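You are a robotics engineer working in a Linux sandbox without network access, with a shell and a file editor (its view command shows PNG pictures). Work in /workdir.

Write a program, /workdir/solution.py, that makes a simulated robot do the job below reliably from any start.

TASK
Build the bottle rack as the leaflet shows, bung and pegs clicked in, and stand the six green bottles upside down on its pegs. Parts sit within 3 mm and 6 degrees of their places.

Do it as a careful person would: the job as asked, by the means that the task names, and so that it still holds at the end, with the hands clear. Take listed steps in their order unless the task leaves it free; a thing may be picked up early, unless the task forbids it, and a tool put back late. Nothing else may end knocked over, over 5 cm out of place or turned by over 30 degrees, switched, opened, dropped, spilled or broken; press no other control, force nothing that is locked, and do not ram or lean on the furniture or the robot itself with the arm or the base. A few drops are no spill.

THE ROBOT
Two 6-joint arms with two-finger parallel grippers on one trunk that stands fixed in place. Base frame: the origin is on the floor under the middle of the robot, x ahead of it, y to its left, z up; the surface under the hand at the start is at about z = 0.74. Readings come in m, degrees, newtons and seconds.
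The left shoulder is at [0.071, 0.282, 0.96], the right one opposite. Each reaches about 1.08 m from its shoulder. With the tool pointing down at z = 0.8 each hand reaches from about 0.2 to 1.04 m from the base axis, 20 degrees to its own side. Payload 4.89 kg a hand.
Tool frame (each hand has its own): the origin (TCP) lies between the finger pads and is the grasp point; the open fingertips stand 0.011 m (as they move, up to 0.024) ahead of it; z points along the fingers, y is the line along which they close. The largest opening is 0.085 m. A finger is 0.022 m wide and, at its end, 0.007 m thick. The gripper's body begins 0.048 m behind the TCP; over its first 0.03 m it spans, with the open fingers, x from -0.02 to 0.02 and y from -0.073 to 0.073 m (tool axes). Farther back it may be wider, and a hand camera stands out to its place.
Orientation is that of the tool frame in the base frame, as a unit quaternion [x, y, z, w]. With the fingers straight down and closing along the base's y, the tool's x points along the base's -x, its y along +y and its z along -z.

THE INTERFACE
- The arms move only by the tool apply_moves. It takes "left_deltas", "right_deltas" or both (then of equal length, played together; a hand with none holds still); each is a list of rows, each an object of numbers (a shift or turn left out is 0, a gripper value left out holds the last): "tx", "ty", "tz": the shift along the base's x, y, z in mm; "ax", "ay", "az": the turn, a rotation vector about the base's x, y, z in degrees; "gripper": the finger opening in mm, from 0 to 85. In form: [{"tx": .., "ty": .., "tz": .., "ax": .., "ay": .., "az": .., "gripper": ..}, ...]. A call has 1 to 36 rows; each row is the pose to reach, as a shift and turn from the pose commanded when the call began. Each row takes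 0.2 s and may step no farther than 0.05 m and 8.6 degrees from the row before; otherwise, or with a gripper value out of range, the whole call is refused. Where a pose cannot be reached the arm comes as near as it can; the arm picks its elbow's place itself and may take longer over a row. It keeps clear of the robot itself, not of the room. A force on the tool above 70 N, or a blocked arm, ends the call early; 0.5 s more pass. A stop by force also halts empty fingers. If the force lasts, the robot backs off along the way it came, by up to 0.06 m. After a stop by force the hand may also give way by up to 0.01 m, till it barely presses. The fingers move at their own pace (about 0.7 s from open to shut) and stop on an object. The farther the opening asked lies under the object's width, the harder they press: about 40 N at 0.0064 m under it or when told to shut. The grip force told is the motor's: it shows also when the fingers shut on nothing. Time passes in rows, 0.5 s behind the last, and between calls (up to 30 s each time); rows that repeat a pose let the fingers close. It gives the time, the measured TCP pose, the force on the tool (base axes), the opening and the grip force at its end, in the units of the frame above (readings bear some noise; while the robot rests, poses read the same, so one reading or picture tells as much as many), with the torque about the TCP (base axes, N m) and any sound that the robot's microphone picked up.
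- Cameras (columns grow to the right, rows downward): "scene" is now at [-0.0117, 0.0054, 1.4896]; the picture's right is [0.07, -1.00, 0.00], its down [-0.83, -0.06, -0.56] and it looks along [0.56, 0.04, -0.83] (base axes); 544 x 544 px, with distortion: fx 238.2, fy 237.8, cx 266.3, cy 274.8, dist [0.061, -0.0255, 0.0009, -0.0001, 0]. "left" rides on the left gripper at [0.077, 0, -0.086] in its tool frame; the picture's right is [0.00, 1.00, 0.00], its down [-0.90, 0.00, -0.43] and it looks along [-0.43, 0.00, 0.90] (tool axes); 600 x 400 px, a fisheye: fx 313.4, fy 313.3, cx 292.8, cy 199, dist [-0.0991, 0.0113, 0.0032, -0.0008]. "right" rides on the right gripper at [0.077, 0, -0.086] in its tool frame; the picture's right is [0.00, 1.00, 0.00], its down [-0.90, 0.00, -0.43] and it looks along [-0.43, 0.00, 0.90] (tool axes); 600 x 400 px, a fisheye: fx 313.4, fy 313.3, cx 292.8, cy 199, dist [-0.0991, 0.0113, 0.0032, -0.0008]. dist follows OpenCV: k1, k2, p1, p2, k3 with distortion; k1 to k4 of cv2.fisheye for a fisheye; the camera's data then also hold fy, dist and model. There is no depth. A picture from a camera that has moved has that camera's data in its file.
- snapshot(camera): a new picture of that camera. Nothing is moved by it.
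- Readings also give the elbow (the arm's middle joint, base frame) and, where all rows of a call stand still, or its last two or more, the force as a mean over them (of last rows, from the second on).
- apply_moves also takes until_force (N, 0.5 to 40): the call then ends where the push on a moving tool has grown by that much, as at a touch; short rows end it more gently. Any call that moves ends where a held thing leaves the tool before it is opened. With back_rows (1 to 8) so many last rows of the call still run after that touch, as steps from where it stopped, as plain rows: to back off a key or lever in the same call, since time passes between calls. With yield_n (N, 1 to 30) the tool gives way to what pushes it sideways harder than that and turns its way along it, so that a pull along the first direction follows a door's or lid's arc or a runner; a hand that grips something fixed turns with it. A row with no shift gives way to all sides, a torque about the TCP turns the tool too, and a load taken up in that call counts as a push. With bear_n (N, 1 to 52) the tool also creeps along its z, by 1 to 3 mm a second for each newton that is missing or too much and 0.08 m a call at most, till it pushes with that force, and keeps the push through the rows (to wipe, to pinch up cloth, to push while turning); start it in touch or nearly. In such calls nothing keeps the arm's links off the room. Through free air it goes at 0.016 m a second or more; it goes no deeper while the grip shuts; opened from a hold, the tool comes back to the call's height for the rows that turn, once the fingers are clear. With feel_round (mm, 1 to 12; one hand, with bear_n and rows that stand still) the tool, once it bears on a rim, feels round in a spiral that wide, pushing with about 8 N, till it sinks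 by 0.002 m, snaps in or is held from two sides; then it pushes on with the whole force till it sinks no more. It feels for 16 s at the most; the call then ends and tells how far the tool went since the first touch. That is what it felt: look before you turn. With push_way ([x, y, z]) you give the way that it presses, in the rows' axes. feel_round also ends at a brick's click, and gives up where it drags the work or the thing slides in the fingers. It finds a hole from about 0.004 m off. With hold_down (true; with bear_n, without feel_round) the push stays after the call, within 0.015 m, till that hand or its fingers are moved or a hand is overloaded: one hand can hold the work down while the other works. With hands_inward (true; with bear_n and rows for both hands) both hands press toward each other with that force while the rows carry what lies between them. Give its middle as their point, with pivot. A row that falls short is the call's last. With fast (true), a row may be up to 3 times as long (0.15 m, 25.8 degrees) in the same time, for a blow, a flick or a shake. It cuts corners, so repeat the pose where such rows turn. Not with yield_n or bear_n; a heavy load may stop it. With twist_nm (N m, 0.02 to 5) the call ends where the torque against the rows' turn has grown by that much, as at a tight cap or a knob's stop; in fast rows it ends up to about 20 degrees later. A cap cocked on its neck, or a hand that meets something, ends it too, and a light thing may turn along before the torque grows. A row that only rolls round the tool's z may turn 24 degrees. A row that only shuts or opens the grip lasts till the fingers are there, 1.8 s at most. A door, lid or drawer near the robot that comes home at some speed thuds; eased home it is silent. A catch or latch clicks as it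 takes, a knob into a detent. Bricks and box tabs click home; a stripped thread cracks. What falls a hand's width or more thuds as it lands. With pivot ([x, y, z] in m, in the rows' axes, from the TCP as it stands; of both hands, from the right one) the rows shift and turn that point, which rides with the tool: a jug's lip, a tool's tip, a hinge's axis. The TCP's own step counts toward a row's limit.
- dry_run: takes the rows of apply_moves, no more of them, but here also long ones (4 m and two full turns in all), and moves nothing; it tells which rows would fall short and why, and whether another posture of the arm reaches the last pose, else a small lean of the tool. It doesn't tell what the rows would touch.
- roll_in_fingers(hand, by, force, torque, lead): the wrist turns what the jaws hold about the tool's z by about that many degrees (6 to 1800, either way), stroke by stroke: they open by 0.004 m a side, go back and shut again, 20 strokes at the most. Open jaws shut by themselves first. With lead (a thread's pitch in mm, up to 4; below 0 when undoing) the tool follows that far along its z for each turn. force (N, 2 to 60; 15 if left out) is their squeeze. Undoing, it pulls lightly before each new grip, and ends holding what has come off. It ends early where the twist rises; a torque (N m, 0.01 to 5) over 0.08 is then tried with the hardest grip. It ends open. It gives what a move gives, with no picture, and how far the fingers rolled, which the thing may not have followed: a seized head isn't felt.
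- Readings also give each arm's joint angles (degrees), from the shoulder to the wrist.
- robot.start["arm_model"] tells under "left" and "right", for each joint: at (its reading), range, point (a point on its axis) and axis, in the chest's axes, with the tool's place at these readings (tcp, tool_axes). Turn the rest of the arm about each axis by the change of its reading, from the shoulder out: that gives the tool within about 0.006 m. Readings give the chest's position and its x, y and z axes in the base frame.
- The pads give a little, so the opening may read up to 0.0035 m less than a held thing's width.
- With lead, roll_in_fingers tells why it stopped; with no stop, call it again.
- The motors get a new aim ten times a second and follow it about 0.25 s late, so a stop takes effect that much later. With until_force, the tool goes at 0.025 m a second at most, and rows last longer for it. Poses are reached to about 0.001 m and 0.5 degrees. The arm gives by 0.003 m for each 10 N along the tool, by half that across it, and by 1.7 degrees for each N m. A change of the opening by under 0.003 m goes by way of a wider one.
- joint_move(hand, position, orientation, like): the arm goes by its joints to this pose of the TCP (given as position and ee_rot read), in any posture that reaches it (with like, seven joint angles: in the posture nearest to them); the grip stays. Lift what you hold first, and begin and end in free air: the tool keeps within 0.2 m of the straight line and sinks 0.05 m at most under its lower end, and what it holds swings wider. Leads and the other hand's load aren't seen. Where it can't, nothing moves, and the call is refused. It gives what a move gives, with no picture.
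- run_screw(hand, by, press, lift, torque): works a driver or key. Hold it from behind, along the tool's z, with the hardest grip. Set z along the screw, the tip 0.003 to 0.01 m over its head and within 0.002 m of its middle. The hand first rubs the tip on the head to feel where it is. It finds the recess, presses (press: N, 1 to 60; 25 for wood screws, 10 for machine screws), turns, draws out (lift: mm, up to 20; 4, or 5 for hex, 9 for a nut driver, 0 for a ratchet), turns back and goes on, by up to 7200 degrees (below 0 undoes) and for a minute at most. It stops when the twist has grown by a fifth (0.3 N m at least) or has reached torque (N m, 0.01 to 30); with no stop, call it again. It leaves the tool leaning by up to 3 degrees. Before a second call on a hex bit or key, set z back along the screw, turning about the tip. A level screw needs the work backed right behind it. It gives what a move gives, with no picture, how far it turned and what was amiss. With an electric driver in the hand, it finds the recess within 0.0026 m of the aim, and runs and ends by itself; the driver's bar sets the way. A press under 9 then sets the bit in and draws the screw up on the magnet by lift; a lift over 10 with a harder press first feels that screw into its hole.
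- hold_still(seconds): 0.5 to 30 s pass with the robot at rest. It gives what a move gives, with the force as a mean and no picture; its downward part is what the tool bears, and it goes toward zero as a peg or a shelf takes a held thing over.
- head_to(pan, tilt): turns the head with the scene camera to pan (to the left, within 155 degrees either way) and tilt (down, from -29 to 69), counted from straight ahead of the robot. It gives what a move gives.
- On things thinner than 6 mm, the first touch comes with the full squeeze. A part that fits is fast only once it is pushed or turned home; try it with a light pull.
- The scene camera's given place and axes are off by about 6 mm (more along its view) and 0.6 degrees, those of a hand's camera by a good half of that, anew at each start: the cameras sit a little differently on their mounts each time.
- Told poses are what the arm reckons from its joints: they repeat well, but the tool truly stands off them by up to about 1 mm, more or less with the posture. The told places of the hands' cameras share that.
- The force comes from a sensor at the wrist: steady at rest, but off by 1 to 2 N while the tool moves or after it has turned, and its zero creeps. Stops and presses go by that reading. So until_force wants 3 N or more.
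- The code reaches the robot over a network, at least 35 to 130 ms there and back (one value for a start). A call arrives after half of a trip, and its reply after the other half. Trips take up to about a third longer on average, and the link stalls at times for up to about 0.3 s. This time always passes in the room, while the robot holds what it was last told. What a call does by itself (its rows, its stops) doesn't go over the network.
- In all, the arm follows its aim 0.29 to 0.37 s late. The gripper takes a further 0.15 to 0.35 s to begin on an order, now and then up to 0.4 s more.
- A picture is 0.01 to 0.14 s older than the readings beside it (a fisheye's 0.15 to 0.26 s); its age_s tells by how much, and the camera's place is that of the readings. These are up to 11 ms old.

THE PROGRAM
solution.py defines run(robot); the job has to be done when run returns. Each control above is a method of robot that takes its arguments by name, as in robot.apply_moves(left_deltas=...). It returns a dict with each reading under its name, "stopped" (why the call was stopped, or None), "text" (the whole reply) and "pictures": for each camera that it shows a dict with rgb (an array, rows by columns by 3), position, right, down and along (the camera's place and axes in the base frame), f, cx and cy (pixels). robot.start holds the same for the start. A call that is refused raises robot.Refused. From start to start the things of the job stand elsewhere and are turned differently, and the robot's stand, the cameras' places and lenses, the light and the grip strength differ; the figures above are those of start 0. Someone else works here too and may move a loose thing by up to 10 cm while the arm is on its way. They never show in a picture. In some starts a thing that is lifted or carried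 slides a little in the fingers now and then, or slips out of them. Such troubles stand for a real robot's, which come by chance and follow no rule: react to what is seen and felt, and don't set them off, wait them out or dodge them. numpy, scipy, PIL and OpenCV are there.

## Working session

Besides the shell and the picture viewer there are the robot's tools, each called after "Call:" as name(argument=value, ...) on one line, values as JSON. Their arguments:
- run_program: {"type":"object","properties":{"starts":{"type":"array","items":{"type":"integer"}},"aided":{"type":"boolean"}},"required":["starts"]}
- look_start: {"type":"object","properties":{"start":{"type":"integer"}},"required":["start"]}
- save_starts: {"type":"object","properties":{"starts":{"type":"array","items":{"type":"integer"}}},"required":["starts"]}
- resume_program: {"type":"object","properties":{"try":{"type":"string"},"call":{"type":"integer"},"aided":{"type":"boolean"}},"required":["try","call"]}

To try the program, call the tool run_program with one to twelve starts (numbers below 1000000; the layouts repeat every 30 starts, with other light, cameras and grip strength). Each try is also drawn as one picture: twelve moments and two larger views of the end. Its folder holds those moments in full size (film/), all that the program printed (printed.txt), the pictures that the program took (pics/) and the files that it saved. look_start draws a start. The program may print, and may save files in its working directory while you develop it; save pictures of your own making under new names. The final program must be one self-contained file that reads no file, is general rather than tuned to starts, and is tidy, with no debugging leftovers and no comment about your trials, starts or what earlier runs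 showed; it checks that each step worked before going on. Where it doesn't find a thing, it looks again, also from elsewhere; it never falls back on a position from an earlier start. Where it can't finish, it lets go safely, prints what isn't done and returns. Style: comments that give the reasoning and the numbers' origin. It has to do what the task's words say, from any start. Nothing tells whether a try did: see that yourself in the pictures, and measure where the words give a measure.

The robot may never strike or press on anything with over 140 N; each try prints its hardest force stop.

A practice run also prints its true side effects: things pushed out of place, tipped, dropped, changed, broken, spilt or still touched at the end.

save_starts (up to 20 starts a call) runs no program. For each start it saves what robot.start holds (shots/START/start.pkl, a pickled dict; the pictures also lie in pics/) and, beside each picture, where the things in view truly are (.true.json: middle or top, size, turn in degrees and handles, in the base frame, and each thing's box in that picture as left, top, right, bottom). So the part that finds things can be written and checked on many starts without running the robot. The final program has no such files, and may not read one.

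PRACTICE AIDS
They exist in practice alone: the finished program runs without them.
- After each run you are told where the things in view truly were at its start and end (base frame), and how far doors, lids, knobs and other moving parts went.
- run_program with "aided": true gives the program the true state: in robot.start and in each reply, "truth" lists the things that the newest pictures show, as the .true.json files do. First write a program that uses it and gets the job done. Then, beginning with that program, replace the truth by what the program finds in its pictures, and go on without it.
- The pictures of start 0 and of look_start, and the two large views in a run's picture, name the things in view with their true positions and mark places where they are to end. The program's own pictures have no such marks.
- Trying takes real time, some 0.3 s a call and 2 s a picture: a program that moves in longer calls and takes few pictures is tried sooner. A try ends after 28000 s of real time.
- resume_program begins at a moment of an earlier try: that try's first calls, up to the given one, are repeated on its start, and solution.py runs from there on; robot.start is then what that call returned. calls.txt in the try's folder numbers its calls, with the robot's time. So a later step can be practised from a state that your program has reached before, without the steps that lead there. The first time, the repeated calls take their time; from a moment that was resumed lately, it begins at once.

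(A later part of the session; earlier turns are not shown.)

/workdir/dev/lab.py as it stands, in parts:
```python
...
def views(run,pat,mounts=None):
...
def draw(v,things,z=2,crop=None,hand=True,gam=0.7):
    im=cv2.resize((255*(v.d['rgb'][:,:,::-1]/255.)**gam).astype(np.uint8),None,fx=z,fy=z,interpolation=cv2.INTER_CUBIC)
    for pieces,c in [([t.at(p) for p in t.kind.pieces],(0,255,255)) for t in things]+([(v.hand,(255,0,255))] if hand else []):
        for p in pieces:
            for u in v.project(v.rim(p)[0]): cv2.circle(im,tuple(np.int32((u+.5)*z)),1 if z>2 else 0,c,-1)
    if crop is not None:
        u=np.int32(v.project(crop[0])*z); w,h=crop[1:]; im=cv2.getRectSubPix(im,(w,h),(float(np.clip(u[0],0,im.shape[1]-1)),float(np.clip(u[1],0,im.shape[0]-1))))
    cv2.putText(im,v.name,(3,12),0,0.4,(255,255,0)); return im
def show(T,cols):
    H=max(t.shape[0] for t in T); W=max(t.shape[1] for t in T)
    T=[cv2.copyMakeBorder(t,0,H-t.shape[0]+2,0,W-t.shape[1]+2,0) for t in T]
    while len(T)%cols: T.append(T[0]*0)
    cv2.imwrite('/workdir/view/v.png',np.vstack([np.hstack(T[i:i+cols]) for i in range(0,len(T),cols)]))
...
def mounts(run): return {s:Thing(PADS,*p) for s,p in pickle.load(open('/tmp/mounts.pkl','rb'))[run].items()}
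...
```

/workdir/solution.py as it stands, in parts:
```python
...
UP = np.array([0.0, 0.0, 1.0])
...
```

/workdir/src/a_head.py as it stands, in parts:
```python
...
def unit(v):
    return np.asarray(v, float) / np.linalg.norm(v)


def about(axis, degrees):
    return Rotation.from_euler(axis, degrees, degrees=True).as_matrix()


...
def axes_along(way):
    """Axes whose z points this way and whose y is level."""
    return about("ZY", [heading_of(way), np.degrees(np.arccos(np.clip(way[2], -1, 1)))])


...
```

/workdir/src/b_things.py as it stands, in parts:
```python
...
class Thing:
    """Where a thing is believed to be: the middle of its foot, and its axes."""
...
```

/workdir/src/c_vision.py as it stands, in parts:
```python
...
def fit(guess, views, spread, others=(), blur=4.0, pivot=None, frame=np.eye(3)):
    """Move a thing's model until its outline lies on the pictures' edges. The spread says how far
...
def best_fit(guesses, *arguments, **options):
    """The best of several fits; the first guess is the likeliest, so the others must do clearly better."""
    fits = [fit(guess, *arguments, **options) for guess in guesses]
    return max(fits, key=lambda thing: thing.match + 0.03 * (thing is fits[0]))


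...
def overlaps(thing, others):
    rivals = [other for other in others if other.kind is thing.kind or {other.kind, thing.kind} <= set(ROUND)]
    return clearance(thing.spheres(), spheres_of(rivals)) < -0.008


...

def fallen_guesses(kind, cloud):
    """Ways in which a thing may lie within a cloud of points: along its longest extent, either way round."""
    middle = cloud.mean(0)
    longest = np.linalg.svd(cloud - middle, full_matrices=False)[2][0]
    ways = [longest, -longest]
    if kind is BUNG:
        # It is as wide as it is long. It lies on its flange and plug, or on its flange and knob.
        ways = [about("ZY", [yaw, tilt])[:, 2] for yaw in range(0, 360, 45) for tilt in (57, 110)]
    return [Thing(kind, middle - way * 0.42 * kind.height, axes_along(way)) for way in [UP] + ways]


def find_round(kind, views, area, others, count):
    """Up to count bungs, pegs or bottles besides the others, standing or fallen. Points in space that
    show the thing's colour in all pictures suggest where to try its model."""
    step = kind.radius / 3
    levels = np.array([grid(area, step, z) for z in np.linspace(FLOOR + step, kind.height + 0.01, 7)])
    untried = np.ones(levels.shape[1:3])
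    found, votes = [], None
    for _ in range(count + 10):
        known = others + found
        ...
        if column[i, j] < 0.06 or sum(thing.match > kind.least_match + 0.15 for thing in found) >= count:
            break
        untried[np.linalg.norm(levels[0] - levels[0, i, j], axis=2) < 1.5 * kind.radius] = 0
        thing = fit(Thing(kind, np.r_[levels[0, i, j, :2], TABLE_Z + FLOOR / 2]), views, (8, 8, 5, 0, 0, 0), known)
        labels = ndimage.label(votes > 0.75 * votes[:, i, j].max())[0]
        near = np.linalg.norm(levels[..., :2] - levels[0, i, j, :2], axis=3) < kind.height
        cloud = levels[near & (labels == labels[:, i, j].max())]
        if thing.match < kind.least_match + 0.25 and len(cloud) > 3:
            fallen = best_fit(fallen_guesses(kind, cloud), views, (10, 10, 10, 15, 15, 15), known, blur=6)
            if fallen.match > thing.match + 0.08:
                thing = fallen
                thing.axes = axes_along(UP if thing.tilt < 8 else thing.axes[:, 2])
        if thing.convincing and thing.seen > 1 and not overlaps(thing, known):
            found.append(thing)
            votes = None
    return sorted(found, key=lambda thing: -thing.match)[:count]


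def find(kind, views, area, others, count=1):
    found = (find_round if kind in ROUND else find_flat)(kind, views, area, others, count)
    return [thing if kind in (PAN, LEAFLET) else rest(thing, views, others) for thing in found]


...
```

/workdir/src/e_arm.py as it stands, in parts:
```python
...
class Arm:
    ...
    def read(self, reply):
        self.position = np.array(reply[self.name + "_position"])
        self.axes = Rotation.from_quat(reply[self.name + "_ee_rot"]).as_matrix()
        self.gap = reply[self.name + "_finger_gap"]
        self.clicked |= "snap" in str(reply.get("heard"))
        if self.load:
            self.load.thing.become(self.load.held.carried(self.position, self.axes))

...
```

View /workdir/view/v.png

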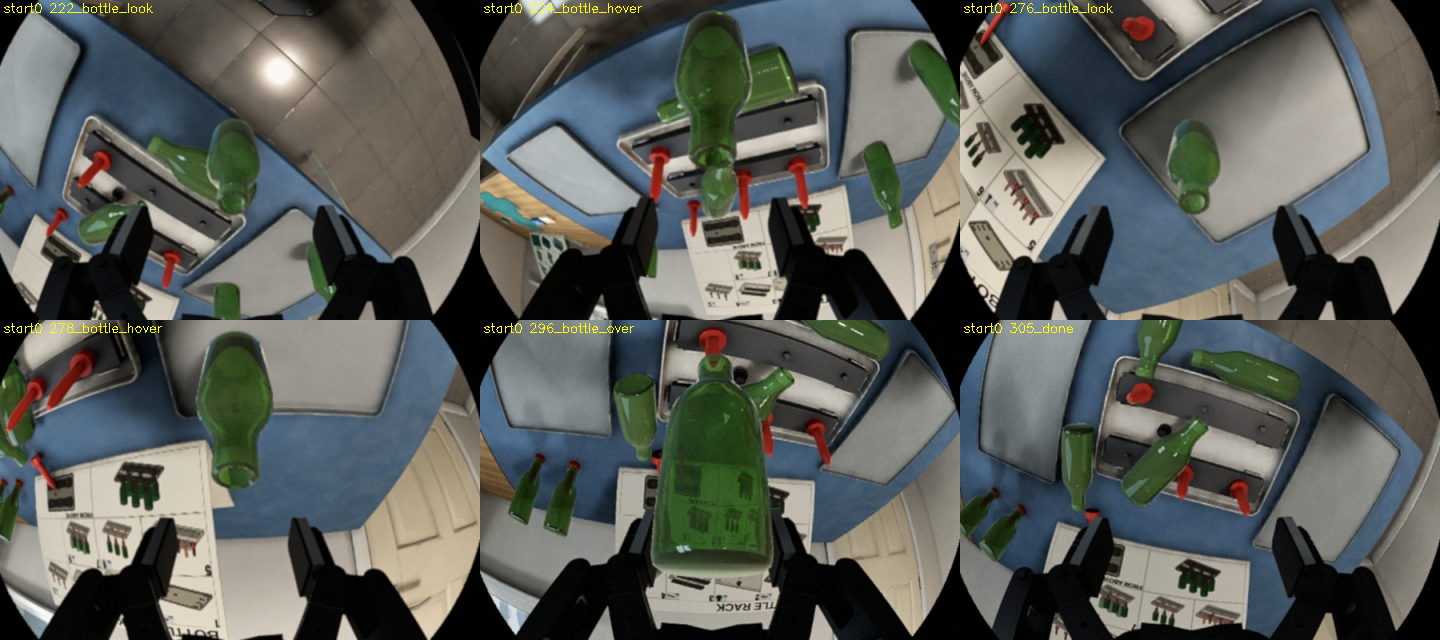

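```bash
cd /workdir && python - <<'EOF'
p='/workdir/src/c_vision.py'; s=open(p).read()
old=s[s.index("def fallen_guesses"):s.index("def find_round")]
new='''def fit_fallen(kind, cloud, views, others):
    """Fit a thing that may lie in any way within a cloud of points. Tried are: upright, along the cloud's
    longest extent, and level along that of its low part, since a few pictures leave a cloud too tall."""
    low = cloud[cloud[:, 2] < cloud[:, 2].min() + kind.radius]
    lies = [(cloud, UP)]
    if kind is BUNG:
        # It is as wide as it is long. It lies on its flange and plug, or on its flange and knob.
        lies += [(low, about("ZY", [yaw, tilt])[:, 2]) for yaw in range(0, 360, 45) for tilt in (57, 110)]
    else:
        for part, weights in ((cloud, 1), (low, (1, 1, 0))):
            longest = np.linalg.svd((part - part.mean(0)) * weights, full_matrices=False)[2][0]
            lies += [(part, longest), (part, -longest)]
    spread = (10, 10, 10, 15, 15, 15)
    guesses = [Thing(kind, part.mean(0) - way * 0.42 * kind.height, axes_along(way)) for part, way in lies]
    thing = best_fit([fit(guess, views, spread, others, blur=8) for guess in guesses], views, spread, others)
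    thing.axes = axes_along(UP if thing.tilt < 8 else thing.axes[:, 2])
    return thing


'''
s=s.replace(old,new)
old=s[s.index("            fallen = best_fit(fallen_guesses"):s.index("        if thing.convincing and thing.seen > 1 and not overlaps(thing, known)")]
s=s.replace(old,'''            fallen = fit_fallen(kind, cloud, views, known)
            thing = fallen if fallen.match > thing.match + 0.08 else thing
''')
open(p,'w').write(s)
EOF
cat > /tmp/t3.py <<'EOF'
exec(open('/workdir/dev/lab.py').read())
ims=[]
run='015_start19'; V=views(run,'*drop_look',mounts(run))
T=V[-1].truth; b=[t for t in T if t.t['tilt']==90][0]; O=[t for t in T if t is not b]
t0=time.time(); F=find(BOTTLE,V,(0.5,-0.1,1.1,0.5),O); print(time.time()-t0,b.t,[(f.middle*1000,f.tilt,f.yaw,f.match) for f in F])
ims+=[draw(v,F,1) for v in V]
run='014_start0'; V=sum((views(run,p+'*',mounts(run)) for p in ('278','285','287','296','305')),[])
for v in V:
    for h,t in v.held.items():
        c=np.array(t.t['centre']); p=v.d['arms'][h][0]; way=unit(p-c)*(1 if h=='left' else -1); g=Thing(BOTTLE,c-way*0.075,axes_along(way)); v.hand+=[g.at(q) for q in BOTTLE.pieces]
T=V[-1].truth; O=[t for t in T if not 20<t.t['tilt']<160]
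F=find(BOTTLE,V,(0.4,-0.2,1.1,0.3),O,3); F+=find(PEG,V,(0.4,-0.2,1.1,0.3),O+F,1)
for f in F: print(f.kind.name,f.middle*1000,f.tilt,f.yaw,f.match,f.seen)
print([(t.kind.name,t.t['centre'],t.t['tilt']) for t in T if t not in O])
ims+=[draw(v,F,1) for v in V[1:]]
show(ims,3)
EOF
python /tmp/t3.py
```

```text
0.6587467193603516 {'name': 'stubby beer bottle', 'centre': [0.826, 0.17, 0.768], 'size': [0.056, 0.056, 0.15], 'yaw': 41.0, 'tilt': 90, 'foot_top_z': [0.733, 0.803]} [(array([826.22, 168.85, 767.06]), 91.38483301574746, 131.3919878949016, 0.8515911853809182)]
bottle [607.87 135.34 770.48] 86.87203511336814 -83.80005849377933 0.923040955062184 2.0842318059299187
bottle [839.16 -63.73 771.14] 91.79524987332299 -171.58573988880462 0.9198903533136794 4.007035497281739
bottle [766.42  73.65 787.88] 89.27434990235673 156.95591972246118 0.8300767932275862 3.2518716577540103
peg [962.71 -19.19 764.76] 74.18116227336668 12.93422460976569 0.6954502526973037 3.37952101661779
[('bottle', [0.608, 0.136, 0.768], 90), ('bottle', [0.768, 0.075, 0.785], 90), ('bottle', [0.84, -0.063, 0.768], 90), ('bottle', [0.588, 0.003, 0.769], 88), ('peg', [0.96, -0.019, 0.765], 74)]
```

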